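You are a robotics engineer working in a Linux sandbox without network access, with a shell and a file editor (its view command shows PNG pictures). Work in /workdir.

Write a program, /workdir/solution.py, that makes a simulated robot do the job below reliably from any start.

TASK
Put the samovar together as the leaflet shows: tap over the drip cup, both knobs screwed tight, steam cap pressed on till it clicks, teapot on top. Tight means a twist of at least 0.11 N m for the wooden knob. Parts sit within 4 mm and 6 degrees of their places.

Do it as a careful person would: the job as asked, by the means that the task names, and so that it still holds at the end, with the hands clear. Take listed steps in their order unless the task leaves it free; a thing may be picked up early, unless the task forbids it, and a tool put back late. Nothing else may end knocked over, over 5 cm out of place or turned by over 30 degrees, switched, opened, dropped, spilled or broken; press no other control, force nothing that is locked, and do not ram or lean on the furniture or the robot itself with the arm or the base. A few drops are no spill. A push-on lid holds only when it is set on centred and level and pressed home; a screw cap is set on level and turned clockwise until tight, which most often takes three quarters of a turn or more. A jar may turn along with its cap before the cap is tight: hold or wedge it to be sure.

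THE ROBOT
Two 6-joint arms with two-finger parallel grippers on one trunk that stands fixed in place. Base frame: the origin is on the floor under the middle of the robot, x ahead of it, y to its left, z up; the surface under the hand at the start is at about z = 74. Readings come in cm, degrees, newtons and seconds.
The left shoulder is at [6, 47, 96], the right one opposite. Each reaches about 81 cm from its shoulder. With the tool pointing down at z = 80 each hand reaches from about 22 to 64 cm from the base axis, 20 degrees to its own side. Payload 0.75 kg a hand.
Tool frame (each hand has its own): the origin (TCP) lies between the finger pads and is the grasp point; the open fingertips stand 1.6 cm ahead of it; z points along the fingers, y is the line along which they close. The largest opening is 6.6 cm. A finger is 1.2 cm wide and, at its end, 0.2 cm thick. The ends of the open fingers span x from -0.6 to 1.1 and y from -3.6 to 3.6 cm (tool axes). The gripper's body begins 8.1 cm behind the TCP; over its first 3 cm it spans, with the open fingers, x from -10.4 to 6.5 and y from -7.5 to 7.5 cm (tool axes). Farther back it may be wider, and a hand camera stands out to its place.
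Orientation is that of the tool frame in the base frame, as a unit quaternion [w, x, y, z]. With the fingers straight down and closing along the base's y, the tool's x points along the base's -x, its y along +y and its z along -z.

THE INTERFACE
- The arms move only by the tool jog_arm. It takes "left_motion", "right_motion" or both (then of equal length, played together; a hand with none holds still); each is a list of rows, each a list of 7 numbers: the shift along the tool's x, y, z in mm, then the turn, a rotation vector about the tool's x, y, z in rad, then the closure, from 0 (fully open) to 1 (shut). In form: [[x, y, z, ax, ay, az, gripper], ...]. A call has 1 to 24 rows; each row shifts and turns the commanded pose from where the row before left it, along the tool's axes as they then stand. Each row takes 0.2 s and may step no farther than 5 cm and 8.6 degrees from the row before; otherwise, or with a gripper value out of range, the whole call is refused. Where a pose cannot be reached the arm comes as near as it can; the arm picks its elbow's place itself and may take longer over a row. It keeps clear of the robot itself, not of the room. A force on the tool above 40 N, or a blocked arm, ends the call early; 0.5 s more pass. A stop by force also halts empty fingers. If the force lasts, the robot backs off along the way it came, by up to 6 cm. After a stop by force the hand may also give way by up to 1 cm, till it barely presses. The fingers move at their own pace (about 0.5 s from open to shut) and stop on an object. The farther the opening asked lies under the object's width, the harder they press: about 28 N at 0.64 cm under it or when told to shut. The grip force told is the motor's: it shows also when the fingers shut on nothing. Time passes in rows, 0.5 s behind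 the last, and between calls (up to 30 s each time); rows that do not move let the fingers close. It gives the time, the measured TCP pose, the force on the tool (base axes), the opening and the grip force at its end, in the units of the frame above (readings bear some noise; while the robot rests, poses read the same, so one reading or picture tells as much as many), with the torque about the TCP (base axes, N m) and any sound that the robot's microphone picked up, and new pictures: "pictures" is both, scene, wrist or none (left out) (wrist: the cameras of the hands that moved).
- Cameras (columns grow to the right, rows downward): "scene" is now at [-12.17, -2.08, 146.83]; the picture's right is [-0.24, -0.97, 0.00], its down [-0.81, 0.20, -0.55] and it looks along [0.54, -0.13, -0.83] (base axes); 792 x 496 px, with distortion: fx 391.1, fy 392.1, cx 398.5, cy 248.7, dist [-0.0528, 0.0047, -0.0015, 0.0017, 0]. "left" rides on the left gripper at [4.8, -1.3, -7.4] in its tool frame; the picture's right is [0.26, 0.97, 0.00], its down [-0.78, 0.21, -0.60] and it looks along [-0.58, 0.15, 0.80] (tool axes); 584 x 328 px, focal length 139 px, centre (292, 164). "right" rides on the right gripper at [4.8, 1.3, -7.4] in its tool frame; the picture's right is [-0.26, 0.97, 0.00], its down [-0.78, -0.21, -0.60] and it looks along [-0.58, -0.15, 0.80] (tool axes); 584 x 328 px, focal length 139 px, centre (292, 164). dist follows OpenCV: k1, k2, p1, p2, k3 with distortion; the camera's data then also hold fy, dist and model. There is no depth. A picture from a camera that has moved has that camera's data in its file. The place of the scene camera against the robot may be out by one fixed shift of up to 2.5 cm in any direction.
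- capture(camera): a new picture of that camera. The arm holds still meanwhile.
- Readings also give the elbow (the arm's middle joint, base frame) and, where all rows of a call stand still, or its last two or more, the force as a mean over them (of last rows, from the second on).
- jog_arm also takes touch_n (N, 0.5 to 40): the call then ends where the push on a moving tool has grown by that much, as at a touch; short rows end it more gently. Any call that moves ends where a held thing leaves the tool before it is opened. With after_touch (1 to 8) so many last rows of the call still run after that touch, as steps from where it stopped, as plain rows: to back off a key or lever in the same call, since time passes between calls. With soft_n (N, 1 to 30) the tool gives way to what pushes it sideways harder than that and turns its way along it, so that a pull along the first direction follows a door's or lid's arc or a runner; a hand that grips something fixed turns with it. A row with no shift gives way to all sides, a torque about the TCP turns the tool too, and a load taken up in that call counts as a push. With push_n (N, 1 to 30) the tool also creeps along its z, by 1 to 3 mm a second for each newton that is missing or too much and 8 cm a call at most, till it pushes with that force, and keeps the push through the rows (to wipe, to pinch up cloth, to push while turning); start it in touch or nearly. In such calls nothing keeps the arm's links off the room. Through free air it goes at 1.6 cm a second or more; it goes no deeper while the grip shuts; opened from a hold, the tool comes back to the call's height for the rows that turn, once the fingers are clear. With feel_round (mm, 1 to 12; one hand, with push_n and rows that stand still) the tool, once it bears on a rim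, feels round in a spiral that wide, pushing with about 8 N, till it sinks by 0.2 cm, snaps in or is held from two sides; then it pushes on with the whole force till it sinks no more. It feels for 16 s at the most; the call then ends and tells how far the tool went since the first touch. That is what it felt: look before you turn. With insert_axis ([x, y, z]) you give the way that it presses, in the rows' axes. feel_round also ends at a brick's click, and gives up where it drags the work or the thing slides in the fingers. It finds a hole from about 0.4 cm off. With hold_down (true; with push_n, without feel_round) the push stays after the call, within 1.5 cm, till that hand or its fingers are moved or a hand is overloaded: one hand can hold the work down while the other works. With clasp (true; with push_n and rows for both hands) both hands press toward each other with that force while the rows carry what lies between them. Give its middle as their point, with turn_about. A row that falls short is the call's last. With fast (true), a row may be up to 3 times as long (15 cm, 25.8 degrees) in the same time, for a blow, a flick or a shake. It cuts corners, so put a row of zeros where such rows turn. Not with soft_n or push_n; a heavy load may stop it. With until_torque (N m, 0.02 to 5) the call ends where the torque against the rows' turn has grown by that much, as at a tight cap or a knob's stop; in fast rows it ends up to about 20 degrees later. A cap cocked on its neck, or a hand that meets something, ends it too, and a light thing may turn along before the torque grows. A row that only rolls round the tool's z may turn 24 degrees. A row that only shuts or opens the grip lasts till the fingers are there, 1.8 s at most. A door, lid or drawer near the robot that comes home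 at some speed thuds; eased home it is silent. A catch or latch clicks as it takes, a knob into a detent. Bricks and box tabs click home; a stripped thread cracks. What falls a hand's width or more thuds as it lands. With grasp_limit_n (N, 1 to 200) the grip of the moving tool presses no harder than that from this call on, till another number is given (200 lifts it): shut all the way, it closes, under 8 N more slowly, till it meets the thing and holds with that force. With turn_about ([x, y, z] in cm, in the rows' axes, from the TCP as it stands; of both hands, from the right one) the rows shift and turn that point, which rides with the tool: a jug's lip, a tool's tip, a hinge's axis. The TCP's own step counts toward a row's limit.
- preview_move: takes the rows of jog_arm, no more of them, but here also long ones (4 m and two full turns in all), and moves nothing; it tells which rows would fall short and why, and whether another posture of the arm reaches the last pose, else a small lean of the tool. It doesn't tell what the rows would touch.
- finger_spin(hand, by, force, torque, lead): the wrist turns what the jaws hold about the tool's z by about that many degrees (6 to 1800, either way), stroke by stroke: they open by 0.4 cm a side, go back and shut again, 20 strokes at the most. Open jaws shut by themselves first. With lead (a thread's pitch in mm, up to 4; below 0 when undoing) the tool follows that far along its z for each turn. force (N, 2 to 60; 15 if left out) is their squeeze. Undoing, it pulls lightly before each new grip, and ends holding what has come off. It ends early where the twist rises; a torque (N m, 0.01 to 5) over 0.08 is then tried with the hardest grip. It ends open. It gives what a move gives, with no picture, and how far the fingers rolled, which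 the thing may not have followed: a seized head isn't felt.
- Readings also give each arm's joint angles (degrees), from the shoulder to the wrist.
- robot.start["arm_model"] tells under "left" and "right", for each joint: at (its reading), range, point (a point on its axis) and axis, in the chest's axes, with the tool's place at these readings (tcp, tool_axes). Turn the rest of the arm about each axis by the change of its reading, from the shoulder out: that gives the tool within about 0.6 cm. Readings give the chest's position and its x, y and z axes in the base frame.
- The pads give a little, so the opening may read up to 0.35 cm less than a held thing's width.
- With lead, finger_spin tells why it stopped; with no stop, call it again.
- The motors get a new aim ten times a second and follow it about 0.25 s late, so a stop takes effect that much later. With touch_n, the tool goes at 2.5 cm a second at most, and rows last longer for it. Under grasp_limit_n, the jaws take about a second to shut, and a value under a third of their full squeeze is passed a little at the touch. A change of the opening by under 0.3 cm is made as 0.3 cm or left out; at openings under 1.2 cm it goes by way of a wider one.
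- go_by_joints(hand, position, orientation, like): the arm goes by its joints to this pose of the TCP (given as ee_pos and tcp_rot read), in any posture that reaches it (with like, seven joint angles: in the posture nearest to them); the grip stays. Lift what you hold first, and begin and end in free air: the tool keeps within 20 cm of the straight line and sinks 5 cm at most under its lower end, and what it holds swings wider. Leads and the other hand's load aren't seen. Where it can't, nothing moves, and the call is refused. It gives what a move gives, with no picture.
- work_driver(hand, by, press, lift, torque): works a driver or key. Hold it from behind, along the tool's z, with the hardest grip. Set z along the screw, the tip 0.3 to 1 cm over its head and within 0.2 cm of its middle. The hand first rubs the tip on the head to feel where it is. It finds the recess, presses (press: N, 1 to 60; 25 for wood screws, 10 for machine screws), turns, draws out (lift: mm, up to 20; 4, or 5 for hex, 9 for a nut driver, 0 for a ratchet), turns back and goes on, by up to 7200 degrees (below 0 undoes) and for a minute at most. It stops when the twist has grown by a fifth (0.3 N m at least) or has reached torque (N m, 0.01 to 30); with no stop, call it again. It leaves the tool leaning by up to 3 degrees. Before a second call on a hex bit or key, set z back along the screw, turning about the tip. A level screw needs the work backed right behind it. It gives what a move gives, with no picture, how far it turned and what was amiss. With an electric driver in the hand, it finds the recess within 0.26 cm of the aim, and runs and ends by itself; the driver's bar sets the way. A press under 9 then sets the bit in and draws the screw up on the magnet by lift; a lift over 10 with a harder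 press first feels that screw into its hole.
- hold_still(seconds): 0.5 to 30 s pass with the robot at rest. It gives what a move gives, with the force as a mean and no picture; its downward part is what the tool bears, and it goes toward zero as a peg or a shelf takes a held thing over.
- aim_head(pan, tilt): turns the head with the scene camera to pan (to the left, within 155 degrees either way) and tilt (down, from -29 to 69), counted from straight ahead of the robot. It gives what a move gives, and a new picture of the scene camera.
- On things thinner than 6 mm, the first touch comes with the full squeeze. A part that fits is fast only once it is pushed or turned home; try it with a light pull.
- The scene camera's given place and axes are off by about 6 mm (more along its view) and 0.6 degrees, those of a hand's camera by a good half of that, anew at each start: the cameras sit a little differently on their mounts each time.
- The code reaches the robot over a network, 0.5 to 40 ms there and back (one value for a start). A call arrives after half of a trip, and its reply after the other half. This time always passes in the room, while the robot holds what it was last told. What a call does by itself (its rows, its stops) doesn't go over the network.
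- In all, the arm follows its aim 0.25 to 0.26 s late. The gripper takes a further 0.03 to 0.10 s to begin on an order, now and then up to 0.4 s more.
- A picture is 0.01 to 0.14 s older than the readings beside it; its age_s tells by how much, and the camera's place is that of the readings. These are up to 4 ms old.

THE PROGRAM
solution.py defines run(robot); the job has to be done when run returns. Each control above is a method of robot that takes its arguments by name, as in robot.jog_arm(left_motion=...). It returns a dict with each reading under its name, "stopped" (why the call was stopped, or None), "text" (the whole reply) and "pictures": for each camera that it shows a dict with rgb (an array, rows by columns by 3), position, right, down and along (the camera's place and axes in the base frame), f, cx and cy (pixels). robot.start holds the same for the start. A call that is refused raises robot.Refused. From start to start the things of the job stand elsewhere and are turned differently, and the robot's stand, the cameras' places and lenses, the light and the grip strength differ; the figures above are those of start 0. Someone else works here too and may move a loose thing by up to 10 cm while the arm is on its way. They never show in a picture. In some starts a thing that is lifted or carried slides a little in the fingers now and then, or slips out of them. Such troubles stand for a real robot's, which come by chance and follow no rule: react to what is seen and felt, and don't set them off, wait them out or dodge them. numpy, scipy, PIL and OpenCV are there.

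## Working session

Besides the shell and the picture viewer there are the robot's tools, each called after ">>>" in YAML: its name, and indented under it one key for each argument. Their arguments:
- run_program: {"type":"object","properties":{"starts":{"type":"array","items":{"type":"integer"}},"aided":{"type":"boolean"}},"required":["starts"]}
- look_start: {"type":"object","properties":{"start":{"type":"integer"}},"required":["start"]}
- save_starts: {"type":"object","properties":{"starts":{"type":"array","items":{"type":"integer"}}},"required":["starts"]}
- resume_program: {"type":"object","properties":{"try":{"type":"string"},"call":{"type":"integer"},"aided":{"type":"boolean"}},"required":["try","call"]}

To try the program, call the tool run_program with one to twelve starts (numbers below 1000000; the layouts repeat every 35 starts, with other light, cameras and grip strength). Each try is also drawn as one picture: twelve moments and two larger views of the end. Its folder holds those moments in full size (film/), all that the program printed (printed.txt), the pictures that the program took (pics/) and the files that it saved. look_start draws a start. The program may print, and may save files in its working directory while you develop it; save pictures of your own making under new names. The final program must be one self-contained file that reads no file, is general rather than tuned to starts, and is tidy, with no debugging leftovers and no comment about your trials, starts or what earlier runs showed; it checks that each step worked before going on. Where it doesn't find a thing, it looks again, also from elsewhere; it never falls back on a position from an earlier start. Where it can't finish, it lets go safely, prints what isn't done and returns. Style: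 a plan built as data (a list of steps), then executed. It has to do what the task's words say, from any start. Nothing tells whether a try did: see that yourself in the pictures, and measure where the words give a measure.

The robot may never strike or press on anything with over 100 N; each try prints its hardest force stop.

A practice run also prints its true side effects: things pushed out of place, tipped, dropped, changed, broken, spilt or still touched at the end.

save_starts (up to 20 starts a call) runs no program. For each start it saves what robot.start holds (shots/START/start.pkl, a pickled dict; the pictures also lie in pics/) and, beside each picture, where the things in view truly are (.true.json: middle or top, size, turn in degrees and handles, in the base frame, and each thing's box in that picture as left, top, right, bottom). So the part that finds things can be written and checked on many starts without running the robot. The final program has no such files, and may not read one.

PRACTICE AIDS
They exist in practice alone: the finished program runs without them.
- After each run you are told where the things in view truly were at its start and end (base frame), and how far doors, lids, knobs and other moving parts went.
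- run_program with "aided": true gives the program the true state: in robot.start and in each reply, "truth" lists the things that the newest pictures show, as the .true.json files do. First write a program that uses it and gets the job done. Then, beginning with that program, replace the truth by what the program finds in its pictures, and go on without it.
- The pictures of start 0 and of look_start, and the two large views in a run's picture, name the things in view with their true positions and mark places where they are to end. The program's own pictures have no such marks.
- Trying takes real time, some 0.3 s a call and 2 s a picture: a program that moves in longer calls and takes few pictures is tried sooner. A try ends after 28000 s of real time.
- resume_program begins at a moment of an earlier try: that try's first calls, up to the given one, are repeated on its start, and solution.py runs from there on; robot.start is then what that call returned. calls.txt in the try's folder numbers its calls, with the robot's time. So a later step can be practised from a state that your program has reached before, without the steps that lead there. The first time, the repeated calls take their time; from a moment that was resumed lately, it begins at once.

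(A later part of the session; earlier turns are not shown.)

```bash
cd /workdir/dev; cat src/70_arm.py src/75_grips.py src/78_plan.py src/80_rig.py
```

```text
# ---------------------------------------------------------------- arm

SAG = np.array([0, -.1, -.5, -.1, .17, 0])  # degrees by which each joint rests off its aim
FRICTION = np.array([.15, .23, .3, .2, .15, .2])  # degrees by which it trails its aim
SAG_PER_TORQUE = np.array([0, .19, .29, .5, .3, 0])
FRICTION_PER_TORQUE = np.array([0, .09, .02, 0, 0, 0])
JUMP = np.array([.07, .1, .12, .16, .14, .12])  # scatter of the place where a joint sticks again


class Trouble(Exception):
    """Something went wrong that a new try may mend."""


class Arm:
    """Moves one arm, making up for the sag and the friction of its joints."""

    def __init__(self, hand, call, belief):
        self.hand, self.call, self.belief = hand, call, belief
        self.lags = np.array([SAG - FRICTION, SAG + FRICTION])
        self.closure = self.load = 0.
        self.lose_aim()

    @property
    def joints(self):
        return self.belief.joints[self.hand]

    @property
    def tool(self):
        return self.belief.pose(self.hand)

    def aims_for(self, wanted, ways=0):
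        """The aims that bring the joints to these readings from the sides given, or hold them there."""
        strain = torques(self.hand, wanted, self.load)
        friction = np.diff(self.lags, axis=0)[0] / 2 + FRICTION_PER_TORQUE * abs(strain)
        return wanted - self.lags.mean(0) - SAG_PER_TORQUE * strain + ways * friction

    def lose_aim(self):
        """After a stop or a built-in routine the commanded pose is known only roughly."""
        self.aim, self.adrift = self.joints, True

    def jump(self, joints):
        """Command these joints outright; only for free air."""
        tool = chain(self.hand, joints)[-1]
        self.call('go_by_joints', hand=self.hand, position=tool[:3, 3].tolist(),
                  orientation=np.roll(Rotation.from_matrix(tool[:3, :3]).as_quat(), 1).tolist(),
                  like=np.insert(joints * READING_SIGNS[self.hand], 2, 0).tolist())
        self.aim, self.adrift = joints, False

    def send(self, aims, may_stop=False, **options):
        """Play one row for each set of joint aims."""
        tools = chain(self.hand, np.vstack([self.aim, aims]))[-1]
        steps = inv(tools[:-1]) @ tools[1:]
        rows = np.c_[steps[:, :3, 3] * 10, Rotation.from_matrix(steps[:, :3, :3]).as_rotvec(), [self.closure] * len(steps)]
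        reply = self.call('jog_arm', **{self.hand + '_motion': rows.tolist()}, **options)
        self.aim = aims[-1]
        if reply['stopped']:
            self.lose_aim()
            if not may_stop:
                raise Trouble(f"the {self.hand} arm was stopped: {reply['stopped']}")
        return reply

    def follow(self, wanted, moving=None, free=True):
        """Pass through these joint readings, a row each. In free air the lags are learnt from the outcome."""
        steps = np.diff(np.vstack([self.joints, wanted]), axis=0)
        way = abs(steps).sum(0)
        ways = np.sign(steps) * (way > .1 if moving is None else moving)
        aims = self.aims_for(wanted, ways)
        self.send(np.vstack([aims, aims[-1]]))
        if free:
            miss = np.clip(self.joints - wanted[-1], -2, 2) * .7
            self.lags += miss * np.array([ways[-1] > 0, ways[-1] < 0]) + miss * (way > 3) * np.array([ways[-1] < 0, ways[-1] > 0])
            band = np.clip(np.diff(self.lags, axis=0)[0] / 2, .3 * FRICTION, 2 * FRICTION + .3)
            self.lags = np.where(ways[-1] > 0, self.lags[0] + band, self.lags[1] - band) + np.array([-band, band])

    def travel(self, corners):
        """Go through joint corners, easing in and out of each stretch."""
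        if self.adrift:
            self.jump(self.aim)
        for corner in corners:
            tools = chain(self.hand, np.linspace(self.joints, corner, 9))[-1]
            steps = np.array([between(a, b) for a, b in zip(tools, tools[1:])])
            rows = int(12 * max(norm(steps[:, :3], axis=1).max() / 3.6, norm(steps[:, 3:], axis=1).max() / .12)) + 2
            pieces = rows // 24 + 1
            for end in np.linspace(self.joints, corner, pieces + 1)[1:]:
                self.follow(self.joints + np.outer(eased(min(rows // pieces + 1, 23)), end - self.joints))

    def glide(self, tool, pace=.8, free=True):
        """Go straight to a true pose nearby, by about pace cm a row."""
        start, step = self.tool, between(self.tool, tool)
        rows = min(int(max(norm(step[:3]), 15 * norm(step[3:])) / pace) + 1, 23)
        wanted = np.array([self.belief.readings_for(self.hand, nudge(start, step * share)) for share in eased(rows)])
        if abs(np.diff(np.vstack([self.joints, wanted]), axis=0)).max() > 12:
            raise Trouble('a straight move would swing the arm')
        self.follow(wanted, free=free)

    def settle(self, tool, point=(0, 0, 0), across=.08, up=.15, tries=12):
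        """Inch on till a point of the tool's frame lies where this pose puts it, stirring few joints each time."""
        weights = 1 / np.r_[across, across, up, np.radians([.7] * 3)]
        for _ in range(tries):
            miss = between(self.tool @ shift(point), tool @ shift(point)) * weights
            if max(norm(miss[:2]), abs(miss[2]), norm(miss[3:])) < 1:
                return True
            slopes = self.belief.slopes(self.hand, (self.tool @ shift(point))[:3, 3])
            slopes = slopes[:, self.belief.slots[self.hand]][:, LASTING] * weights[:, None]
            choices = []
            for moving in np.array(list(itertools.product((0, 1), repeat=6))[1:]):
                used = slopes * moving
                change = np.linalg.solve(used.T @ used + .3 * np.eye(6), used.T @ miss)
                choices.append((norm(used @ change - miss) ** 2 + .5 * norm(used * JUMP) ** 2, change, moving))
            _, change, moving = min(choices, key=lambda choice: choice[0])
            before = self.joints  #dev
            self.follow(self.joints[None] + change, moving)
            say('      inch', miss / weights * [1, 1, 1, 57, 57, 57], 'want', change, 'got', self.joints - before)  #dev
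        return False

    def before_dip(self, tool, height):
        """The pose about so high over this one from which a dip leads to it."""
        slopes = jacobian(chain(self.hand, solve(self.hand, tool)))[:, 1]
        return nudge(tool, slopes * height / slopes[2])

    def dip(self, drop, resistance=6.):
        """Sink by the shoulder alone, which strays least. False: the hand met resistance (N) before that."""
        start, aim = self.tool[2, 3], self.aims_for(self.joints, np.eye(6)[1])
        degrees = -1 / jacobian(chain(self.hand, self.joints))[2, 1]
        asked, forces, behind = 0., [], []
        while start - self.tool[2, 3] < drop:
            asked += .2
            aims = np.array([aim + np.eye(6)[1] * asked * degrees] * 3)
            forces.append(self.send(aims)[self.hand + '_mean force'][2])
            behind.append(asked - start + self.tool[2, 3])
            say(f'      dip {asked:.1f} {start - self.tool[2, 3]:.2f} F {forces[-1]}')  #dev
            if len(forces) > 2 and forces[-1] - np.median(forces[:-2]) > resistance and behind[-1] > behind[-3] + .2 or behind[-1] > 1.6:
                return False
        return True

    def bear(self, load, joints=None):
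        """Change smoothly to bearing this load, where the arm is or at the given readings."""
        self.load = load
        aim = self.aims_for(self.joints if joints is None else joints)
        rows = min(int(norm((aim - self.aim) * JOINT_SWEEP) / .7) + 1, 22)
        self.send(np.vstack([np.linspace(self.aim, aim, rows + 1)[1:], aim, aim]))

    def set_fingers(self, opening, **options):
        """Open or shut the fingers; returns the opening that they reach."""
        self.closure = float(np.clip(1 - opening / WIDEST, 0, 1))
        return self.send(np.array([self.aim] * 3), **options)[self.hand + '_width']


def eased(count):
    shares = np.arange(1, count + 1) / count
    return shares * shares * (3 - 2 * shares)
# ---------------------------------------------------------------- grips

Grips = namedtuple('Grips', 'tools width opening rise load')
Part = namedtuple('Part', 'shape grips is_round')


def grips(shape, points, width, opening, azimuths=range(0, 360, 15), tilts=(0, 10, 20, 30, 42, 52), load=0., pad=PAD):
    """Tool poses in a part's frame that put the pads level on both sides of a point, and clear the part."""
    tilts = sorted({sign * tilt for tilt in tilts for sign in (1, -1)})
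    tools = np.array([turn(Z, azimuth) @ shift(point) @ turn(Y, tilt) @ DOWN @ shift(-pad)
                      for point in points for azimuth in azimuths for tilt in tilts])
    balls = hand_balls(opening)
    tools = tools[clearance(apply(tools, balls[:, :3]), balls[:, 3], [(shape, np.eye(4))], False) > .02]
    return Grips(tools, width, opening, shape.height - points[0][2] + 3.5, load)


def across(shape, z, width, opening, **options):
    return grips(shape, [(0, 0, z)], width, opening, **options)


def on_wall(shape, radius, z, width, opening, **options):
    return grips(shape, [(0, radius, z), (0, -radius, z)], width, opening, **options)


KNOB_PART = Part(KNOB, [across(KNOB, 2.3, 2.5, 4.4, tilts=(0, 15, 35, 45, 55, 70, 90, 110, 125, 140), pad=PAD * Z)], True)
PARTS = {
    'foot': Part(FOOT, [on_wall(FOOT, 3.9, 5.1, .65, 2.6, load=3.)], False),
    'ash pan': Part(PAN, [across(PAN, 1.4, 1.1, 2.4, tilts=(0, 8, 16)), across(PAN, 1.3, 5.2, WIDEST)], True),
    'grate': Part(GRATE, [across(GRATE, 1.7, 1.2, 3., load=.8)], True),
    'urn': Part(URN, [across(URN, 15.8, 4.8, WIDEST, tilts=(0, 10, 20, 30, 40, 50), load=6.8)], False),
    'tap key': Part(KEY, [across(KEY, 4.6, .54, 2.8, azimuths=(0, 180))], False),
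    'ring lid': Part(LID, [across(LID, 2.25, 5.9, WIDEST, load=2.)], False),
    'first knob': KNOB_PART,
    'second knob': KNOB_PART,
    'steam cap': Part(CAP, [across(CAP, 1.2, 1.9, 3.8)], True),
    'crown': Part(CROWN, [on_wall(CROWN, 4.15, 4.3, .25, 2., load=.8)], True),
    'teapot': Part(TEAPOT, [across(TEAPOT, 7.8, 5.3, WIDEST, load=1.5)], False),
    'teapot lid': Part(TEAPOT_LID, [across(TEAPOT_LID, 2.5, 1.56, 3.4)], True),
    'key block': Part(BLOCK, [], False),
}
# ---------------------------------------------------------------- the plan
# Each step: a part, what it goes onto, its seat there, how it may be turned, how deep it sinks
# from the first touch to the seat, and how it is left there.

Step = namedtuple('Step', 'part onto seat turns depth finish')
ANY_TURN = tuple(range(0, 360, 15))

PLAN = [
    Step('foot', None, (0, 0, 0), (0,), 0., 'slide'),
    Step('ash pan', 'foot', (0, 0, 2.2), ANY_TURN, 4., 'rest'),
    Step('grate', 'foot', (0, 0, 4.4), ANY_TURN, 1.8, 'rest'),
    Step('urn', 'foot', (0, 0, 5.4), (0,), .8, 'rest'),
    Step('tap key', 'urn', (*SOCKET, 4.15), (0, 180), 2.35, 'drop'),
    Step('ring lid', 'urn', (0, 0, 12.4), (0,), 5., 'rest'),
    Step('first knob', 'ring lid', (*STUDS[0], 1.6), ANY_TURN, .2, 'screw'),
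    Step('second knob', 'ring lid', (*STUDS[1], 1.6), ANY_TURN, .2, 'screw'),
    Step('steam cap', 'ring lid', (*NIPPLE, 1.), ANY_TURN, .85, 'press'),
    Step('crown', 'ring lid', (0, 0, 3.4), ANY_TURN, 2., 'rest'),
    Step('teapot', 'crown', (0, 0, 3.19), (0,), 1.3, 'rest'),
    Step('teapot lid', 'teapot', (0, 0, 7.3), ANY_TURN, .6, 'rest'),
]
STEPS = {step.part: step for step in PLAN}
# ---------------------------------------------------------------- rig

PARKED = {hand: solve(hand, shift(26, SHOULDERS[hand][1], 109) @ DOWN) for hand in HANDS}
MODEL_ERROR = spread(.035, .05, .3, .3)


class Rig:
    """The robot's arms and cameras, and what they have shown so far."""

    def __init__(self, robot):
        self.robot, self.belief, self.reply = robot, Belief(), robot.start
        self.known = []
        for hand in HANDS:
            self.belief.read(hand, read_joints(robot.start, hand))
            mount = inv(read_pose(robot.start, hand)) @ Picture(robot.start['pictures'][hand]).pose
            self.belief.enter(hand + ' camera', mount, spread(.3, .35, .25, .25), hand)
        self.arms = {hand: Arm(hand, self.call, self.belief) for hand in HANDS}

    def call(self, control, **arguments):
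        self.reply = getattr(self.robot, control)(**arguments)
        for hand in HANDS:
            self.belief.read(hand, read_joints(self.reply, hand))
        record(self, control, arguments)  #dev
        return self.reply

    def things(self, without=()):
        return [(PARTS[name].shape, self.belief.pose(name)) for name in self.known if name not in without]

    def picture(self, hand):
        """A new picture of a hand's camera, with the fingers masked."""
        shot = self.robot.capture(camera=hand)
        record_shot(self, shot)  #dev
        picture = Picture(shot['pictures'][hand], self.belief.pose(hand + ' camera'))
        for hull, side in itertools.product(FINGER_HULLS, (1, -1)):
            corners = apply(self.arms[hand].tool, (np.array(hull) + Y * self.reply[hand + '_width'] / 2) * [1, side, 1])
            cv2.fillConvexPoly(picture.free, cv2.convexHull(np.clip(picture.project(corners), -3e3, 3e3).astype(np.int32)), 0)
        picture.free = cv2.erode(picture.free, np.ones((5, 5)))
        picture.free[285:] = 0
        return picture

    def calibrate(self, hand, data):
        """Learn where a hand's camera sits from a picture of its open fingers."""
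        return self.spot(Picture(data), hand + ' camera', hand, finger_shape(hand), [], .6)

    def spot(self, picture, camera, name, shape, screens, needed=.45):
        """Fit a thing near where it is believed and learn from the fit. None: too little of it shows."""
        picture.pose, prior = self.belief.pose(camera), self.belief.pose(name)
        count = len(placed_marks(picture, shape, prior, screens)[0])
        if count < 18:
            return None
        doubt = self.belief.relation(name, camera)[1]
        loose = 3 * doubt + 4 * MODEL_ERROR
        pixel = norm(prior[:3, 3] + prior[:3, 2] * shape.height - picture.pose[:3, 3]) / picture.focal[0]
        span, swing = 2.8 * np.sqrt(np.linalg.eigvalsh(doubt[:3, :3])[-1]), 2.3 * np.sqrt(doubt[5, 5])
        starts, pitch = [prior], min(5 * pixel / max(shape.radius, 1), .25)
        if span > 3 * pixel or swing > pitch:
            yaws = np.degrees(np.arange(-int(swing / pitch), int(swing / pitch) + 1) * pitch)
            starts += search(picture, shape, prior, span, yaws, screens, (-.9, 0, .9) if span > 1.5 else (0,), 4)
        fits = [refine(picture, shape, start, prior, loose, screens) for start in starts]
        pose, information, share, seen = max(fits, key=lambda fit: fit[2] * min(fit[3], count))
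        if shape is LID and seen:
            pose = best_turn(picture, shape, pose, min(swing + .03, .5), screens)
            pose, information, share, seen = refine(picture, shape, pose, prior, loose, screens, ROUNDS[2:])
        step = between(prior, pose)
        blur = inv(np.eye(6) + information @ MODEL_ERROR)
        information, pull = blur @ information, blur @ (information + inv(loose)) @ step
        surprise = step @ inv(loose) @ step
        good = share > needed and seen > .6 * count and surprise < 12
        trace_spot(self, picture, camera, name, shape, screens, pose, step, share, seen, count, surprise, good)  #dev
        if good:
            self.belief.learn(name, camera, information, pull)
        return good

    def look(self, hand):
        """Take a picture and learn from all parts in it; tells for each whether it is where it was believed."""
        picture, camera = self.picture(hand), hand + ' camera'
        eye = picture.pose[:3, 3]
        reach = {name: norm(self.belief.pose(name)[:3, 3] - eye) for name in self.known}
        order = sorted(self.known, key=lambda name: reach[name] / PARTS[name].shape.radius ** .5)
        return {name: self.spot(picture, camera, name, PARTS[name].shape, self.things([name]))
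                for name in order if reach[name] < 25 + 5 * PARTS[name].shape.radius}
```

```bash
cd /workdir/dev; cat src/85_planner.py src/90_hands.py
```

```text
# ---------------------------------------------------------------- planner

Leg = namedtuple('Leg', 'cost hand grips grip goal final')
NO_LEG = Leg(np.inf, *[None] * 5)
RELAY_COST = 4.
MOST_TORQUE = 11.2  # N m with which the shoulder still lifts
STUD_REACH, EASY_REACH = 54., 61.


def reach_costs(hand, tools, rise, grips):
    """How awkward it is for an arm to come straight down to each tool pose; inf where it can't."""
    balls, tilts = hand_balls(grips.opening), np.degrees(np.arccos(np.clip(-tools[..., 2, 2], -1, 1)))
    handy = (abs(tools[..., 2, 1]) < .14) & (tilts < 60)
    handy[handy] = (tools[handy][:, 2, :3] @ balls[:, :3].T - balls[:, 3]).min(1, initial=0) + tools[handy][:, 2, 3] > TABLE + .05
    joints = solve(hand, np.array([tools[handy], raised(tools[handy], rise)]))
    slack = leeway(joints).min(0)
    costs = np.full(tilts.shape, np.inf)
    costs[handy] = (np.where(slack > 3, 2.5 * np.exp(-slack / 7), np.inf) + .5 * (tilts[handy] / 40) ** 2
                    + .2 * (joints[0, :, 3] / 45) ** 2)
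    if grips.load > 3:
        costs[handy] += 3 * np.exp((torques(hand, joints[0], grips.load)[:, 1] - MOST_TORQUE) / .4)
    return costs


def room_costs(hand, tools, rise, opening, things):
    """How tight it is for the open hand to come straight down to each tool pose; inf where it would touch."""
    joints = solve(hand, np.array([raised(tools, height) for height in np.linspace(0, rise, 3)]))
    points, radii = arm_balls(hand, joints, hand_balls(opening))
    gaps = clearance(points, radii, things, False, 2.5).min(0)
    return np.where((gaps > .1) & (clearance(points[0], radii, []) > .05), 3 * np.exp(-gaps / .6), np.inf)


def holding_costs(name, poses, things, rise=0., limit=400):
    """For each hand and kind of grips, the cost of each grip (column) on a part in each pose (row).

    Only the handiest few are tried for room, and none if things is None.
    """
    tables = []
    for hand, grips in itertools.product(HANDS, PARTS[name].grips):
        tools = poses[:, None] @ grips.tools
        costs = reach_costs(hand, tools, max(rise, grips.rise), grips)
        if things is not None:
            ranks = np.argsort(np.argsort(costs, axis=0), axis=0)
            tried = np.isfinite(costs) & (ranks * np.isfinite(costs).any(0).sum() <= limit)
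            costs[~tried] = np.inf
            if tried.any():
                costs[tried] += room_costs(hand, tools[tried], max(rise, grips.rise), grips.opening, things)
        tables.append(costs)
    return tables


def joint_costs(tables, others):
    """For each pose of tables, the least cost of a grip that also serves for one pose of others."""
    return np.min([(table + other.min(0)).min(1) for table, other in zip(tables, others)], 0)


def best_leg(name, picks, puts, goals, final, onward=0.):
    legs = []
    for (hand, grips), pick, put in zip(itertools.product(HANDS, PARTS[name].grips), picks, puts):
        goal, grip = np.unravel_index((pick + put).argmin(), put.shape)
        legs.append(Leg((pick + put).min() + onward, hand, grips, grips.tools[grip], goals[goal], final))
    return min(legs, key=lambda leg: leg.cost)


def slid(start, end, shares):
    step = between(start, end) * [1, 1, 0, 0, 0, 1]
    return np.array([nudge(start, step * share) for share in shares])


def gaps_to(name, poses, things):
    """How near a part would come to things in each of these poses."""
    balls = shape_balls(PARTS[name].shape)
    return clearance(apply(poses, balls[:, :3]), balls[:, 3], things, False)


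class Planner(Rig):
    """Chooses where the samovar is built, and how each part gets there."""

    def __init__(self, robot):
        super().__init__(robot)
        self.fixtures, self.table, self.site, self.done = [], None, None, []
        self.dice = np.random.default_rng(0)

    def obstacles(self, without=()):
        return self.things(without) + self.fixtures

    def loose(self):
        return [name for name in STEPS if name not in self.done]

    def seat(self, name):
        """Where a part is to end, reckoned from what is in place under it."""
        step = STEPS[name]
        if step.onto is None:
            return self.site
        return (self.belief.pose(step.onto) if step.onto in self.done else self.seat(step.onto)) @ shift(step.seat)

    def built(self, name):
        """What will have been added to the samovar when a part's turn comes."""
        earlier = itertools.takewhile(lambda other: other != name, STEPS)
        return [(PARTS[other].shape, self.seat(other)) for other in earlier if other not in self.done]

    def table_margins(self, name, poses):
        """How far inside the table's edges, and ahead of the platform, a part would be in each pose."""
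        points = apply(poses, shape_balls(PARTS[name].shape)[:, :3])[..., :2]
        sides = unit(np.roll(self.table, -1, 0) - self.table)
        inward = np.c_[-sides[:, 1], sides[:, 0]]
        margins = (points @ inward.T - (self.table * inward).sum(1)).min(-1)
        return np.minimum(margins, points[..., 0] - PLATFORM_FRONT).min(-1)

    def choose_site(self):
        """The place for the foot at which both studs can be reached from straight above, with the least ado."""
        start = self.belief.pose('foot')
        grid = np.array(list(itertools.product(np.arange(32, 52.), np.arange(-24, 25., 2), range(-165, 166, 15))))
        sites = turn(Z, heading(start[:3, 0]) + grid[:, 2])
        sites[:, :2, 3], sites[:, 2, 3] = grid[:, :2], TABLE
        shoulders = np.array([SHOULDERS[hand][:2] for hand in HANDS])
        studs = apply(sites, np.c_[STUDS, [0, 0]])[..., None, :2]
        costs = norm(grid[:, :2] - start[:2, 3], axis=1) / 10 + abs(grid[:, 2]) / 25
        costs += np.exp((norm(studs - shoulders, axis=-1).min(-1) - STUD_REACH) / .7).sum(1)
        for name in list(STEPS)[1:]:
            shoulder = shoulders[norm(shoulders - self.belief.pose(name)[:2, 3], axis=1).argmin()]
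            excess = norm(grid[:, :2] - shoulder, axis=1) - EASY_REACH + 4 * (name == 'urn')
            costs += np.clip(excess / 2, 0, RELAY_COST) * (3 if name == 'urn' else 1)
        costs[self.table_margins('foot', sites) < 1.2] = np.inf
        best = np.argsort(costs)[:300]
        paths = np.array([slid(start, site, np.linspace(.1, 1, 8)) for site in sites[best]])
        costs = costs[best] + 30 * (self.table_margins('foot', paths).min(1) < .3)
        for name, (shape, pose) in zip(self.known + [None] * len(self.fixtures), self.obstacles()):
            if name != 'foot':
                swept = gaps_to('foot', paths, [(shape, pose)]).min(1) < 1.5
                covered = norm(sites[best, :2, 3] - pose[:2, 3], axis=1) < 13 + shape.radius
                weight = {'urn': 4, 'tap key': 2.5, 'ring lid': 2}.get(name, 1) if name in STEPS else 20
                costs += RELAY_COST * weight * (swept | covered & (name not in ('ash pan', 'grate', 'urn')))
        self.site = sites[best[costs.argmin()]]

    def spots(self, name, keep_clear):
        """Free places on the table for a part, standing upright or as it rests now."""
        pose = self.belief.pose(name)
        rests = np.array([shift(0, 0, TABLE)] + [shift(-pose[:2, 3], 0) @ pose] * int(lean(pose) > 30))
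        places = self.dice.uniform((23, -58, -180), (62, 58, 180), (1200, 3))
        poses = turn(Z, places[:, 2]) @ rests[np.arange(len(places)) % len(rests)]
        poses[:, :2, 3] = places[:, :2]
        free = gaps_to(name, poses, self.obstacles([name]) + keep_clear) > 2.5
        return poses[free & (self.table_margins(name, poses) > 2.5)][:200]

    def next_leg(self, name, without=(), keep_clear=None):
        """The first leg of the cheapest way to a part's seat; with keep_clear, one that leads aside for now."""
        step, around = STEPS[name], self.obstacles([name, *without])
        goals = self.seat(name) @ turn(Z, step.turns)
        picks = holding_costs(name, self.belief.pose(name)[None], around)
        later = self.built(name)
        puts = holding_costs(name, goals, later + (around if keep_clear is None else self.obstacles(self.loose())), step.depth + 2.5)
        if step.finish == 'screw':
            puts = [np.where(PARTS[name].grips[0].tools[:, 2, 2] < -.999, put, np.inf) for put in puts]
        legs = [best_leg(name, picks, puts, goals, True) if keep_clear is None else NO_LEG]
        if legs[0].cost > RELAY_COST + 2 and np.isfinite(joint_costs(picks, picks)).any():
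            spots = self.spots(name, later + (keep_clear or []))
            rough = holding_costs(name, spots, None)
            for _ in range(2):
                onward = RELAY_COST + joint_costs(rough, puts)[:, None]
                puts = [np.vstack([put.min(0), (there + onward).min(0)]) for put, there in zip(puts, rough)]
            for k in np.argsort(joint_costs(rough, picks) + joint_costs(rough, puts))[:14]:
                there = holding_costs(name, spots[k, None], around + later)
                legs.append(best_leg(name, picks, there, spots[k, None], False, RELAY_COST + joint_costs(there, puts)[0]))
        return min(legs, key=lambda leg: leg.cost)

    def slide_leg(self, name, goal, without=()):
        """The leg that slides a part as far toward a goal as one grip allows."""
        start, around = self.belief.pose(name), self.obstacles([name, *without])
        for share in (1, .7, .5, .3):
            path = slid(start, goal, np.linspace(0, share, 5))
            worst = [table.max(0, keepdims=True) for table in holding_costs(name, path, around, limit=2000)]
            leg = best_leg(name, worst, worst, path[-1:], share == 1)
            if leg.cost < 12:
                break
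        return leg

    def hindered(self, name, path):
        """The loose parts that a part would touch on its path, or put out of reach at its end."""
        added = [(PARTS[name].shape, path[-1])]
        for other in self.loose():
            pose = self.belief.pose(other)
            if other != name and norm(path[:, :2, 3] - pose[:2, 3], axis=1).min() < 40:
                before, after = (min(table.min() for table in holding_costs(other, pose[None], things)) for things in ([], added))
                if gaps_to(name, path, [(PARTS[other].shape, pose)]).min() < 1.2 or after > before + 2.5:
                    yield other

    def blocker(self, name, plan):
        """A loose part that has to go before plan(without) finds a leg for this one."""
        here = self.belief.pose(name)[:3, 3]
        others = sorted(set(self.loose()) - {name, 'foot'},
                        key=lambda other: norm(self.belief.pose(other)[:3, 3] - here) - PARTS[other].shape.radius)
        for count, other in enumerate(others, 1):
            if np.isfinite(plan(others[:count]).cost):
                return other
        raise Trouble(f'no way to take hold of the {name}')
# ---------------------------------------------------------------- handling

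POKES = np.array([(0, 0)] * 2 + [turn(Z, angle)[:2, 0] * .27 for angle in (0, 180, 60, 240, 120, 300)]
                 + [turn(Z, angle)[:2, 0] * .48 for angle in range(30, 390, 60)])
ON_TABLE = spread(50, .03, .2, 500)
RESTING_ARM = Shape(50, [], [(0, 0, 17, 0, 50)])


class Worker(Planner):
    """Picks parts up, carries them and sets them down, looking before each touch."""

    held = None

    def go(self, hand, joints):
        """Bring an arm to these readings on a clear path, with the other arm parked."""
        other = HANDS[hand == 'left']
        if abs(self.arms[other].joints - PARKED[other]).max() > 5:
            self.go_alone(other, PARKED[other])
        self.go_alone(hand, joints, [(RESTING_ARM, shift(20, SHOULDERS[other][1], 100))])

    def go_alone(self, hand, joints, extra=()):
        arm, balls = self.arms[hand], hand_balls(self.reply[hand + '_width'])
        held = [self.held] if self.held and self.belief.parents[self.held] == hand else []
        for name in held:
            own = shape_balls(PARTS[name].shape)
            balls = np.vstack([balls, np.c_[apply(self.belief.offsets[name], own[:, :3]), own[:, 3]]])
        errors = self.belief.flaws[hand][LASTING]
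        path = find_path(hand, arm.joints + errors, joints + errors, balls, self.obstacles(held) + list(extra))
        if path is None:
            raise Trouble(f'no clear path for the {hand} arm')
        arm.travel(np.array(path[1:]) - errors)

    def check(self, hand, name):
        """Look, and insist that a part is where it was believed."""
        seen = self.look(hand)
        if not seen.get(name):
            raise Trouble(f'the {name} is not where it was')

    def grasp(self, name, leg):
        arm, grips, belief = self.arms[leg.hand], leg.grips, self.belief

        def tool(height=0.):
            return raised(belief.pose(name) @ leg.grip, height)

        arm.set_fingers(grips.opening)
        self.go(leg.hand, belief.readings_for(leg.hand, tool(grips.rise + 1)))
        self.check(leg.hand, name)
        arm.glide(tool(grips.rise - 2))
        self.check(leg.hand, name)
        arm.settle(tool(grips.rise - 2), PAD, across=.13, up=.3)
        arm.glide(tool(.1))
        arm.settle(tool(), PAD, across=.15, tries=6)
        say('  pick', name, leg.hand, 'miss', between(arm.tool, tool()), arm.joints)  #dev
        arm.bear(0)
        width = arm.set_fingers(0)
        say('  width', width)  #dev
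        if not -.6 < width - grips.width < 1:
            raise Trouble(f'the fingers missed the {name}')
        self.held = name
        belief.hang(name, leg.hand)
        belief.loosen(name, spread(.15, .1, 1.5, 1.5))

    def drag(self, name, leg):
        """Slide a part on what it stands on, bearing some of its weight."""
        self.grasp(name, leg)
        arm, belief = self.arms[leg.hand], self.belief
        arm.bear(min(leg.grips.load, 4.5))
        for share in (0, .8, .5):
            behind = (arm.aim - arm.aims_for(arm.joints)) * [1, 0, 0, 1, 0, 1] * share
            step = between(belief.pose(name), leg.goal)
            count = int(max(norm(step[:2]), 15 * abs(step[5])) / .6) + 2
            poses = slid(belief.pose(name), leg.goal, np.arange(1, count + 1) / count) @ inv(belief.offsets[name])
            for piece in np.array_split(poses, count // 12 + 1):
                arm.send(arm.aims_for(np.array([belief.readings_for(leg.hand, pose) for pose in piece])) + behind)
                say('  drag', between(leg.goal, belief.pose(name)) * [1, 1, 1, 57, 57, 57], self.reply[leg.hand + '_width'], true_gap(self, name))  #dev
        belief.loosen(name, spread(.3, .2, 1, 4))
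        self.let_go(name, leg, None)
        self.check(leg.hand, name)

    def lift(self, name, leg):
        arm = self.arms[leg.hand]
        lifted = raised(arm.tool, 3)
        self.belief.loads[leg.hand] = leg.grips.load
        arm.bear(leg.grips.load)
        for _ in range(3):
            if arm.tool[2, 3] < lifted[2, 3] - .7:
                arm.glide(lifted)
        point = apply(self.belief.pose(name) @ leg.grip, PAD[None])[0]
        self.belief.gauge(name, leg.hand, point, arm.tool[:3, 1], (arm.tool[:3, 3] - point) @ arm.tool[:3, 1], .04)
        self.look(leg.hand)
        say('  in hand', between(inv(leg.grip), self.belief.offsets[name]) * [1, 1, 1, 57, 57, 57], true_gap(self, name))  #dev

    def lower(self, hand, name, goal, depth):
        """Lower the held part till it is nearly in a seat that is depth deep, trying round about if it lands on the rim."""
        arm, belief = self.arms[hand], self.belief

        def tool(height, aside=(0, 0)):
            return shift(aside, height) @ goal() @ inv(belief.offsets[name])

        def above():
            return belief.pose(name)[2, 3] - goal()[2, 3]

        def poke(aside, with_look):
            if with_look:
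                arm.glide(tool(depth + 1))
                belief.loosen(name, spread(.03, .03, .3, .3))
                self.look(hand)
            hover = arm.before_dip(tool(depth, aside), .5)
            arm.glide(hover)
            good = arm.settle(hover, belief.offsets[name][:3, 3], across=.07 if depth else .3, up=.2)
            if depth:
                arm.dip(above() - depth + .5)
            say('  poke', aside, good, between(goal(), belief.pose(name)) * [1, 1, 1, 57, 57, 57], true_gap(self, name))  #dev

        if not depth:
            return poke((0, 0), True)
        margin = min(.33, .55 * depth)
        if depth < .5:
            poke(.6 * unit(goal()[:2, 3] - belief.pose(STEPS[name].onto)[:2, 3]), True)
            belief.gauge(name, STEPS[name].onto, belief.pose(name)[:3, 3], Z, depth - above(), .02)
            rim = arm.tool[2, 3] - depth
        for count, aside in enumerate(POKES):
            poke(aside, count % 3 == 0)
            if above() < depth - margin:
                break
        else:
            raise Trouble(f'the {name} does not go in')
        for _ in range(int(2.5 * depth)):
            if above() > .85:
                arm.glide(tool(max(above() - .7, .5), aside), free=False)
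        if above() > 1:
            raise Trouble(f'the {name} sticks')

    def let_go(self, name, leg, onto):
        arm, belief = self.arms[leg.hand], self.belief
        self.held = None
        belief.hang(name, onto)
        belief.loosen(name, spread(.2, .15, 2, 1))
        if onto is None:
            belief.pin(name, None, leg.goal, ON_TABLE)
        belief.loads[leg.hand] = 0
        arm.bear(0)
        arm.set_fingers(min(self.reply[leg.hand + '_width'] + 1.1, leg.grips.opening))
        say('  opened', between(belief.pose(name) @ leg.grip, arm.tool) * [1, 1, 1, 57, 57, 57], true_gap(self, name))  #dev
        arm.glide(raised(arm.tool, leg.grips.rise), pace=.5, free=False)

    def carry(self, name, leg):
        """Take a part along one leg of its way."""
        arm, belief = self.arms[leg.hand], self.belief
        step = STEPS[name] if leg.final else Step(name, None, None, None, 0., 'rest')
        place = inv(belief.pose(step.onto)) @ leg.goal

        def goal():
            return belief.pose(step.onto) @ place

        if step.onto and PARTS[name].shape.radius > 6:
            self.go(leg.hand, belief.readings_for(leg.hand, raised(goal() @ leg.grip, step.depth + 1)))
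            self.look(leg.hand)
        self.grasp(name, leg)
        self.lift(name, leg)
        self.go(leg.hand, belief.readings_for(leg.hand, raised(goal() @ inv(belief.offsets[name]), step.depth + 2.5)))
        belief.loosen(name, spread(.1, .1, 1, 1))
        self.look(leg.hand)
        self.lower(leg.hand, name, goal, step.depth)
        if step.finish != 'screw':
            arm.dip(belief.pose(name)[2, 3] - goal()[2, 3] + (-.35 if step.finish == 'drop' else .25))
        say('  down', between(goal(), belief.pose(name)) * [1, 1, 1, 57, 57, 57], true_gap(self, name))  #dev
        if step.finish in ('screw', 'press'):
            globals()[step.finish](self, name, leg, goal)
        self.let_go(name, leg, step.onto)
        self.look(leg.hand)
        say('  placed', name, between(goal(), belief.pose(name)) * [1, 1, 1, 57, 57, 57], true_gap(self, name))  #dev
        if leg.final and PARTS[name].is_round:
            belief.offsets[name] = belief.offsets[name] @ turn(Z, -heading(belief.offsets[name][:3, 0]))
```

```bash
cd /workdir/dev; cat src/95_job.py e8.py aided.py devhooks.py paper.py lib.py build.sh show.sh; cat t3.py
```

```text
# ---------------------------------------------------------------- the job

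ELBOW_ROOM = Shape(20, [], [(0, 0, 13, 0, 20)])


class Builder(Worker):
    """Carries out the steps of the plan."""

    def unblocked(self, name, plan, keep_clear, depth=0):
        """A leg from plan, after moving aside whatever leaves no room for it."""
        for _ in range(4):
            leg = plan(())
            if np.isfinite(leg.cost):
                say('LEG', name, leg.hand, f'cost {leg.cost:.1f}', leg.final, self.belief.pose(name)[:3, 3], '->', leg.goal[:3, 3], f'yaw {heading(leg.goal[:3, 0]):.0f} lean {lean(leg.goal):.0f} tilt {180 - lean(leg.goal @ leg.grip):.0f}')  #dev
                return leg
            if depth < 2:
                self.move_aside(self.blocker(name, plan), keep_clear + [(ELBOW_ROOM, shift(self.belief.pose(name)[:2, 3], TABLE))], depth + 1)
        raise Trouble(f'no room to take hold of the {name}')

    def move_aside(self, name, keep_clear, depth=0):
        self.carry(name, self.unblocked(name, lambda without: self.next_leg(name, without, keep_clear), keep_clear, depth))

    def make_room(self, name, path):
        """Move aside the parts that are in the way of this one."""
        keep_clear = [(PARTS[name].shape, pose) for pose in path]
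        for _ in STEPS:
            other = next(self.hindered(name, path), None)
            if other is None:
                return keep_clear
            self.move_aside(other, keep_clear)
        raise Trouble(f'no room for the {name}')

    def slide(self, name, goal):
        for _ in range(6):
            keep_clear = self.make_room(name, slid(self.belief.pose(name), goal, np.linspace(0, 1, 16)))
            leg = self.unblocked(name, lambda without: self.slide_leg(name, goal, without), keep_clear)
            self.drag(name, leg)
            if leg.final:
                return
        raise Trouble(f'the {name} does not follow')

    def bring(self, name):
        """Bring a part to its seat, setting it down on the way as often as needed."""
        keep_clear = self.make_room(name, self.seat(name)[None])
        for _ in range(4):
            leg = self.unblocked(name, lambda without: self.next_leg(name, without), keep_clear)
            self.carry(name, leg)
            if leg.final:
                return
        raise Trouble(f'no way leads the {name} to its seat')

    def do(self, step):
        if step.finish == 'slide':
            self.choose_site()
            self.slide(step.part, self.site)
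        else:
            self.bring(step.part)
        self.done.append(step.part)
def brief(r): return [l for l in r['text'].split('\n') if not l.startswith(('left_','right_','chest','head','time'))]
def tyaw(w,name):
    t=true_of(w,name);l=true_of(w,'ring lid');return f"knob {t['centre']} y{t['yaw']} t{t['tilt']} lid {l['centre']} y{l['yaw']} t{l['tilt']}" if t and l else ''
def screw(w,name,leg,goal):
    h=leg.hand;a=w.arms[h];a.bear(-2);total=0;top=.3 if name=='first knob' else .9
    for stroke in range(6):
        hit=False
        while a.aim[5]<160 and not hit:
            d=20 if total<450 else 8
            r=a.send(np.array([a.aim+np.eye(6)[5]*d]*3));total+=d
            tq=r[h+'_wrist_torque'][2];hit=abs(tq)>top or 'crack' in r['text']
            say('  TURN',total,f'lag {a.aim[5]-a.joints[5]:.2f}',r[h+'_wrist_torque'],r[h+'_contact_force'],r[h+'_width'],a.tool[:3,3],tyaw(w,name),brief(r))
        if hit: break
        a.set_fingers(3.3)
        n=int((a.aim[5]+160)/22)+1
        r=a.send(np.linspace(a.aim,np.r_[a.aim[:5],-160],n+1)[1:]);say('  BACK',r[h+'_wrist_torque'],a.tool[:3,3],tyaw(w,name))
        a.set_fingers(0);say('  SHUT',w.reply[h+'_wrist_torque'],a.tool[:3,3],tyaw(w,name))
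    w.belief.loosen('ring lid',spread(.1,.02,.2,3))
    w.belief.enter(name,inv(a.tool)@goal(),spread(.05,.1,.5,.1),h)
def press(w,name,leg,goal):
    a=w.arms[leg.hand];q=a.joints.copy()
    for f in (3,6,9,12,15,18,22,26,30):
        a.bear(-f,q);r=w.reply
        say('PRESS',f,brief(r),between(goal(),w.belief.pose(name))*[1,1,1,57,57,57],r[leg.hand+'_contact_force'],true_gap(w,name))
        if 'click' in r['text']: break
    a.bear(0,q)
def experiment(w):
    aided_survey(w)
    for st in PLAN:
        say('STEP',st.part)
        for k in range(3):
            try: w.do(st);break
            except Trouble as e:
                say('TROUBLE',e)
                if 'not where' not in str(e): raise
                n=str(e)[4:-20];t=true_of(w,n);w.belief.enter(n,tpose(t),spread(.4,.03,.2,3))
def aided_survey(w):
    for h in HANDS:
        w.calibrate(h,w.robot.start['pictures'][h]);w.arms[h].jump(PARKED[h])
    w.call('aim_head',pan=0,tilt=50);k=0
    for t in w.reply['truth']:
        n=TN.get(t['name'])
        if n=='knob': n=('first knob','second knob')[k];k+=1
        if n:
            w.belief.enter(n,tpose(t),spread(.4,.03,.2,.1 if PARTS[n].is_round and t['tilt']<45 else 3));w.known.append(n)
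        elif t['name']=='leaflet':
            w.fixtures.append((Shape(27,[],[(x,0,9.6,0,27) for x in np.arange(-14,15,4)]),shift(t['centre'][:2],74)@turn(Z,t['yaw'])))
    x=w.belief.pose('key block')[0,3]-11 if 'key block' in w.known else 25
    w.table=np.array([[x,-62],[90,-62],[90,62],[x,62]],float)
def run(robot):
    w=Builder(robot)
    try: experiment(w)
    except Exception as e:
        say(traceback.format_exc());print('ERR',repr(e))
    dump()
import pickle,sys,traceback
np.set_printoptions(precision=2,suppress=True,linewidth=200)
LOG=[];VIEWS=[];TRUTH={}
TN={'samovar foot':'foot','ash pan':'ash pan','iron grate':'grate','samovar urn':'urn','tap key':'tap key','ring lid':'ring lid','wooden knob':'knob','steam cap':'steam cap','samovar crown':'crown','small teapot':'teapot','small teapot lid':'teapot lid','key block':'key block'}
TOFF={'foot':[0,5.9,0],'urn':[0,3.8,0],'teapot':[-.1,0,0]}
TH={'foot':6.2,'ash pan':2,'grate':2.8,'urn':17.8,'tap key':6.3,'ring lid':3.4,'knob':3.6,'steam cap':2.1,'crown':4.5,'teapot':7.9,'teapot lid':3.3,'key block':2.2}
def say(*a):
    with open('say.txt','a') as f: print(f'[{len(LOG)}]',*a,file=f)
def tpose(t):
    n=TN[t['name']]
    if t['tilt']>45: return shift(t['centre'])@turn(Z,t['yaw'])@turn(Y,t['tilt'])@shift(0,0,-TH[n]/2)
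    return shift(t['centre'])@turn(Z,t['yaw'])@shift(TOFF.get(n,[0,0,0]))@shift(0,0,-TH[n]/2)
def record(rig,control,arguments):
    r=rig.reply;LOG.append((control,arguments if control!='jog_arm' else None,{**{k:v for k,v in r.items() if k!='arm_model'},'aims':{h:a.aim for h,a in getattr(rig,'arms',{}).items()}}))
    if r['stopped']: say('STOPPED',control,r['stopped'])
    for l in r['text'].split('\n'):
        if 'sound' in l or 'hear' in l or 'microphone' in l: say('SOUND',l)
def record_shot(rig,shot):
    rig.reply={**rig.reply,**shot};record(rig,'capture',None)
def true_of(rig,name):
    n='knob' if 'knob' in name else name
    c=[t for t in rig.reply.get('truth',[]) if TN.get(t['name'])==n]
    if c: return min(c,key=lambda t:norm(tpose(t)[:3,3]-rig.belief.pose(name)[:3,3]))
def overlay(p,shape,pose,n=300,screens=()):
    half=max(shape.radius,shape.height/2)*1.15+.8
    c=pose[:3,3]+pose[:3,2]*shape.height*.6;o=p.pose[:3,3]
    z=unit(c-o);d=norm(c-o);x=unit(np.cross(p.pose[:3,1],z));y=np.cross(z,x)
    u=np.linspace(-half,half,n);U,V=np.meshgrid(u,u)
    im=cv2.remap(p.rgb,p.project(c+U[...,None]*x+V[...,None]*y).astype(np.float32),None,cv2.INTER_CUBIC)
    im=np.clip(255*(np.maximum(im,0)/255)**.75,0,255).astype(np.uint8)
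    P,px,nr,ti=placed_marks(p,shape,pose,screens)
    if len(P):
        off,pl=edge_offsets(p,px,nr,ti,1.5,.7)
        for Q,a,b in zip(P-o,off,pl):
            uv=(np.array([Q@x,Q@y])/(Q@z)*d/half+1)*(n-1)/2
            cv2.circle(im,tuple(np.rint(np.clip(uv,-999,999)*4).astype(int)),5,(0,0,255) if b>.3 and abs(a)<.7 else (255,0,0),-1,cv2.LINE_AA,2)
    return im
def trace_spot(rig,picture,camera,name,shape,screens,pose,step,share,seen,count,surprise,good):
    t=true_of(rig,name) if name not in HANDS else None
    d=norm(pose[:3,3]-picture.pose[:3,3])
    say('    spot',name.ljust(11),'ok ' if good else 'BAD',f'd{d:.0f} sh{share:.2f} n{seen}/{count} sur{surprise:.1f}',step[:3],np.degrees(step[3:]).round(1),'' if t is None else f"true-fit {tpose(t)[:3,3]-pose[:3,3]} yaw {wrap(t['yaw']-heading(pose[:3,0])):.0f} tilt {t['tilt']}")
    VIEWS.append((len(LOG),name,camera,picture.pose.copy(),pose.copy(),[(n,rig.belief.pose(n)) for n in rig.known if n!=name],good,share))
def dump():
    pickle.dump((LOG,VIEWS),open('log.pkl','wb'))
def true_gap(w,name):
    t=true_of(w,name)
    if not t: return ''
    return f"TRUE z {t['foot_top_z']} c {t['centre']} tilt {t['tilt']} yaw {t['yaw']} belief-err {w.belief.pose(name)[:3,3]-tpose(t)[:3,3]}"
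exec(open('lib.py').read())
import json,time
class Fake:
    def __init__(s,n): s.start=pickle.load(open(f'/workdir/shots/{n}/start.pkl','rb'))
def truth(n):
    T=[]
    for c in ('scene','left','right'):
        for t in json.load(open(f'/workdir/shots/{n}/pics/000_{c}.true.json'))['things']:
            if not any(t['name']==u['name'] and t['centre']==u['centre'] for u in T): T.append(t)
    return T
class Paper(Builder):
    def move(s,name,leg,kind):
        t=180-lean(leg.goal@leg.grip);t0=180-lean(s.belief.pose(name)@leg.grip)
        s.log.append(f"{name.split()[-1] if 'lid' not in name else name[0]+'lid'}{kind if not leg.final or kind=='~' else ''}:{leg.hand[0]}{leg.cost:.0f}")
        st=STEPS[name];h=leg.hand;bal=hand_balls(leg.grips.opening);own=shape_balls(PARTS[name].shape)
        a=solve(h,raised(s.belief.pose(name)@leg.grip,leg.grips.rise+1));b=solve(h,raised(s.belief.pose(name)@leg.grip,3));c=solve(h,raised(leg.goal@leg.grip,(st.depth if leg.final else 0)+2.5));d=solve(h,raised(leg.goal@leg.grip,leg.grips.rise))
        ex=[(RESTING_ARM, shift(20, -SHOULDERS[h][1], 100))]
        if PATHS and find_path(h,PARKED[h],a,bal,s.obstacles()+ex) is None: s.log.append('NOPATH1')
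        if PATHS and kind!='~' and find_path(h,b,c,np.vstack([hand_balls(leg.grips.width),np.c_[apply(inv(leg.grip),own[:,:3]),own[:,3]]]),s.obstacles([name])+ex) is None: s.log.append('NOPATH2')
        s.belief.enter(name,s.seat(name) if leg.final and PARTS[name].is_round else leg.goal,np.eye(6))
        if PATHS and find_path(h,d,PARKED[h],bal,s.obstacles()+ex) is None: s.log.append('NOPATH3')
    def carry(s,name,leg): s.move(name,leg,'*')
    def drag(s,name,leg): s.move(name,leg,'~')
PATHS='p' in sys.argv
for n in [int(a) for a in sys.argv[1:] if a!='p'] or range(35):
    t0=time.time();w=Paper(Fake(n));w.log=[];k=0
    for t in truth(n):
        m=TN.get(t['name'])
        if m=='knob': m=('first knob','second knob')[k];k+=1
        if m: w.belief.enter(m,tpose(t),np.eye(6));w.known.append(m)
        elif t['name']=='leaflet': w.fixtures.append((Shape(27,[],[(x,0,9.6,0,27) for x in np.arange(-14,15,4)]),shift(t['centre'][:2],74)@turn(Z,t['yaw'])))
    x=w.belief.pose('key block')[0,3]-11 if 'key block' in w.known else 25
    if not w.fixtures: w.fixtures.append((Shape(27,[],[(u,0,9.6,0,27) for u in np.arange(-14,15,4)]),shift(x+58,-22,74)@turn(Z,-90)))
    w.table=np.array([[x,-62],[90,-62],[90,62],[x,62]],float);f=w.belief.pose('foot')
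    try:
        for st in PLAN: w.do(st)
        res='OK'
    except Trouble as e: res='FAIL '+str(e)
    print(n,res,f'front{x:.0f} foot{f[:2,3].round()}{heading(f[:3,0]):.0f} site{w.site[:2,3]}{heading(w.site[:3,0]):.0f}',f'{time.time()-t0:.0f}s',len(w.log),' '.join(w.log),flush=True)
import glob,sys
for f in sorted(glob.glob('/workdir/dev/src/*.py'))+['/workdir/dev/devhooks.py']: exec(compile(open(f).read(),f,'exec'))
from mont import montage
def say(*a): pass
SH={n:(KNOB if n=='knob' else PARTS[n].shape) for n in TN.values()}
def load(run):
    d=glob.glob(f'/workdir/runs/{run}*')[0];return pickle.load(open(d+'/log.pkl','rb'))
def mask(p,tool,w):
    for hull, side in itertools.product(FINGER_HULLS, (1, -1)):
        c=apply(tool,(np.array(hull)+Y*w/2)*[1,side,1]);cv2.fillConvexPoly(p.free,cv2.convexHull(np.clip(p.project(c),-3e3,3e3).astype(np.int32)),0)
    p.free=cv2.erode(p.free,np.ones((5,5)));p.free[285:]=0
def truecam(r,h,P0,mount,skip=()):
    p=Picture(r['pictures'][h],P0.copy());mask(p,P0@inv(mount),r[h+'_width'])
    A=[(SH[TN[t['name']]],tpose(t),t) for t in r['truth'] if t['name'] in TN]
    T=[(s,g) for s,g,t in A if t['tilt'] in (0,92) and norm(g[:3,3]-P0[:3,3])<60 and TN[t['name']] not in skip]
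    def marks():
        L=[placed_marks(p,s,g,[(a,b) for a,b,_ in A if b is not g]) for s,g in T];return [np.concatenate(x) for x in zip(*L)]
    if not T or len(marks()[0])<60: return None
    for reach,blur in ((9,2.5),(7,2.),(5,1.5),(4,1.5),(3,1.),(2,.7),(1.5,.7),(1.5,.7)):
        P,px,nr,ti=marks();off,pl=edge_offsets(p,px,nr,ti,reach,blur);J=-pixel_slopes(p,P,nr,p.pose[:3,3]);e=off*.4
        for _ in range(5):
            w=pl/(1+(e/(.3*reach))**2)**2;H=J.T*w@J+np.diag([1,1,1,300,300,300]);d=np.linalg.solve(H,J.T*w@off);e=off-J@d
        p.pose=nudge(p.pose,d)
    return p.pose,(pl*np.exp(-(e/.8)**2)).mean(),len(P),H
def mounts(LOGV,start):
    r=pickle.load(open(f'/workdir/shots/{start%35}/start.pkl','rb'))
    M={}
    for i,name,camera,cp,pose,_,_,_ in LOGV:
        if name in HANDS: M[name]=inv(pose)@cp
    return M
#!/bin/bash
# dev build: all modules + hooks + optional experiment file
cd /workdir/dev
{ for f in src/*.py; do cat $f; echo; echo; done; cat devhooks.py; [ -n "$1" ] && cat "$@"; } > /workdir/solution.py
python3 -c "import ast;ast.parse(open('/workdir/solution.py').read())"
#!/bin/bash
# show.sh [run glob] [grep -v pattern] : condensed log of the latest (or given) run
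d=$(ls -d /workdir/runs/${1:-}* | tail -1); echo $d
grep -v -E "${2:-spot|inch}" $d/say.txt | grep -v -E '^ +(~|\^)' | cut -c1-${3:-150}
exec(open('lib.py').read())
def sil(p,shape,pose):
    m=np.zeros(p.free.shape,np.uint8);a=np.linspace(0,6.28,16)
    for x,y,r,lo,hi,_ in shape.solid:
        P=np.array([(x+r*np.cos(t),y+r*np.sin(t),z) for t in a for z in (lo,hi)])
        cv2.fillConvexPoly(m,cv2.convexHull(np.rint(p.project(apply(pose,P))*8).astype(np.int32)),1,8,3)
    return m
S={};E=[]
for n in (35,40,43,49,53,54,59,64,66,67):
    L,V=load(f'022_start{n}');r=L[2][2];p=Picture(r['pictures']['scene']);rgb=cv2.GaussianBlur(p.rgb,(0,0),.6)
    g=(rgb[...,1]>1.25*rgb[...,0]+2)&(rgb[...,1]>rgb[...,2]);tab=np.median(rgb[g],0)
    f=np.log((rgb+4)/(tab+4));F=np.stack([f[...,0]-f[...,1],f[...,2]-f[...,1],f[...,1]],-1);e=[]
    for t in r['truth']:
        if t['name'] not in TN: continue
        sh=SH[TN[t['name']]];G=tpose(t)
        q=max([refine(p,sh,c,G,spread(3,.01,.1,.1)) for c in search(p,sh,G,3.5,depths=(0,))],key=lambda f:f[2])
        if q[2]>.4: e.append(q[0][:2,3]-G[:2,3])
        m=cv2.erode(sil(p,sh,q[0]),np.ones((3,3)))>0;S.setdefault(TN[t['name']],[]).append(F[m]);S.setdefault('~'+TN[t['name']],[]).append(q[2])
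    S.setdefault('table',[]).append(F[g][::50]);print(n,tab,np.median(e,0),r['pictures']['scene']['f'])
for k,v in S.items():
    if k[0]!='~': print(k.ljust(11),*np.percentile(np.vstack(v),[10,50,90],0).T,np.round(np.percentile(S.get('~'+k,[0]),[0,50]),2))
```

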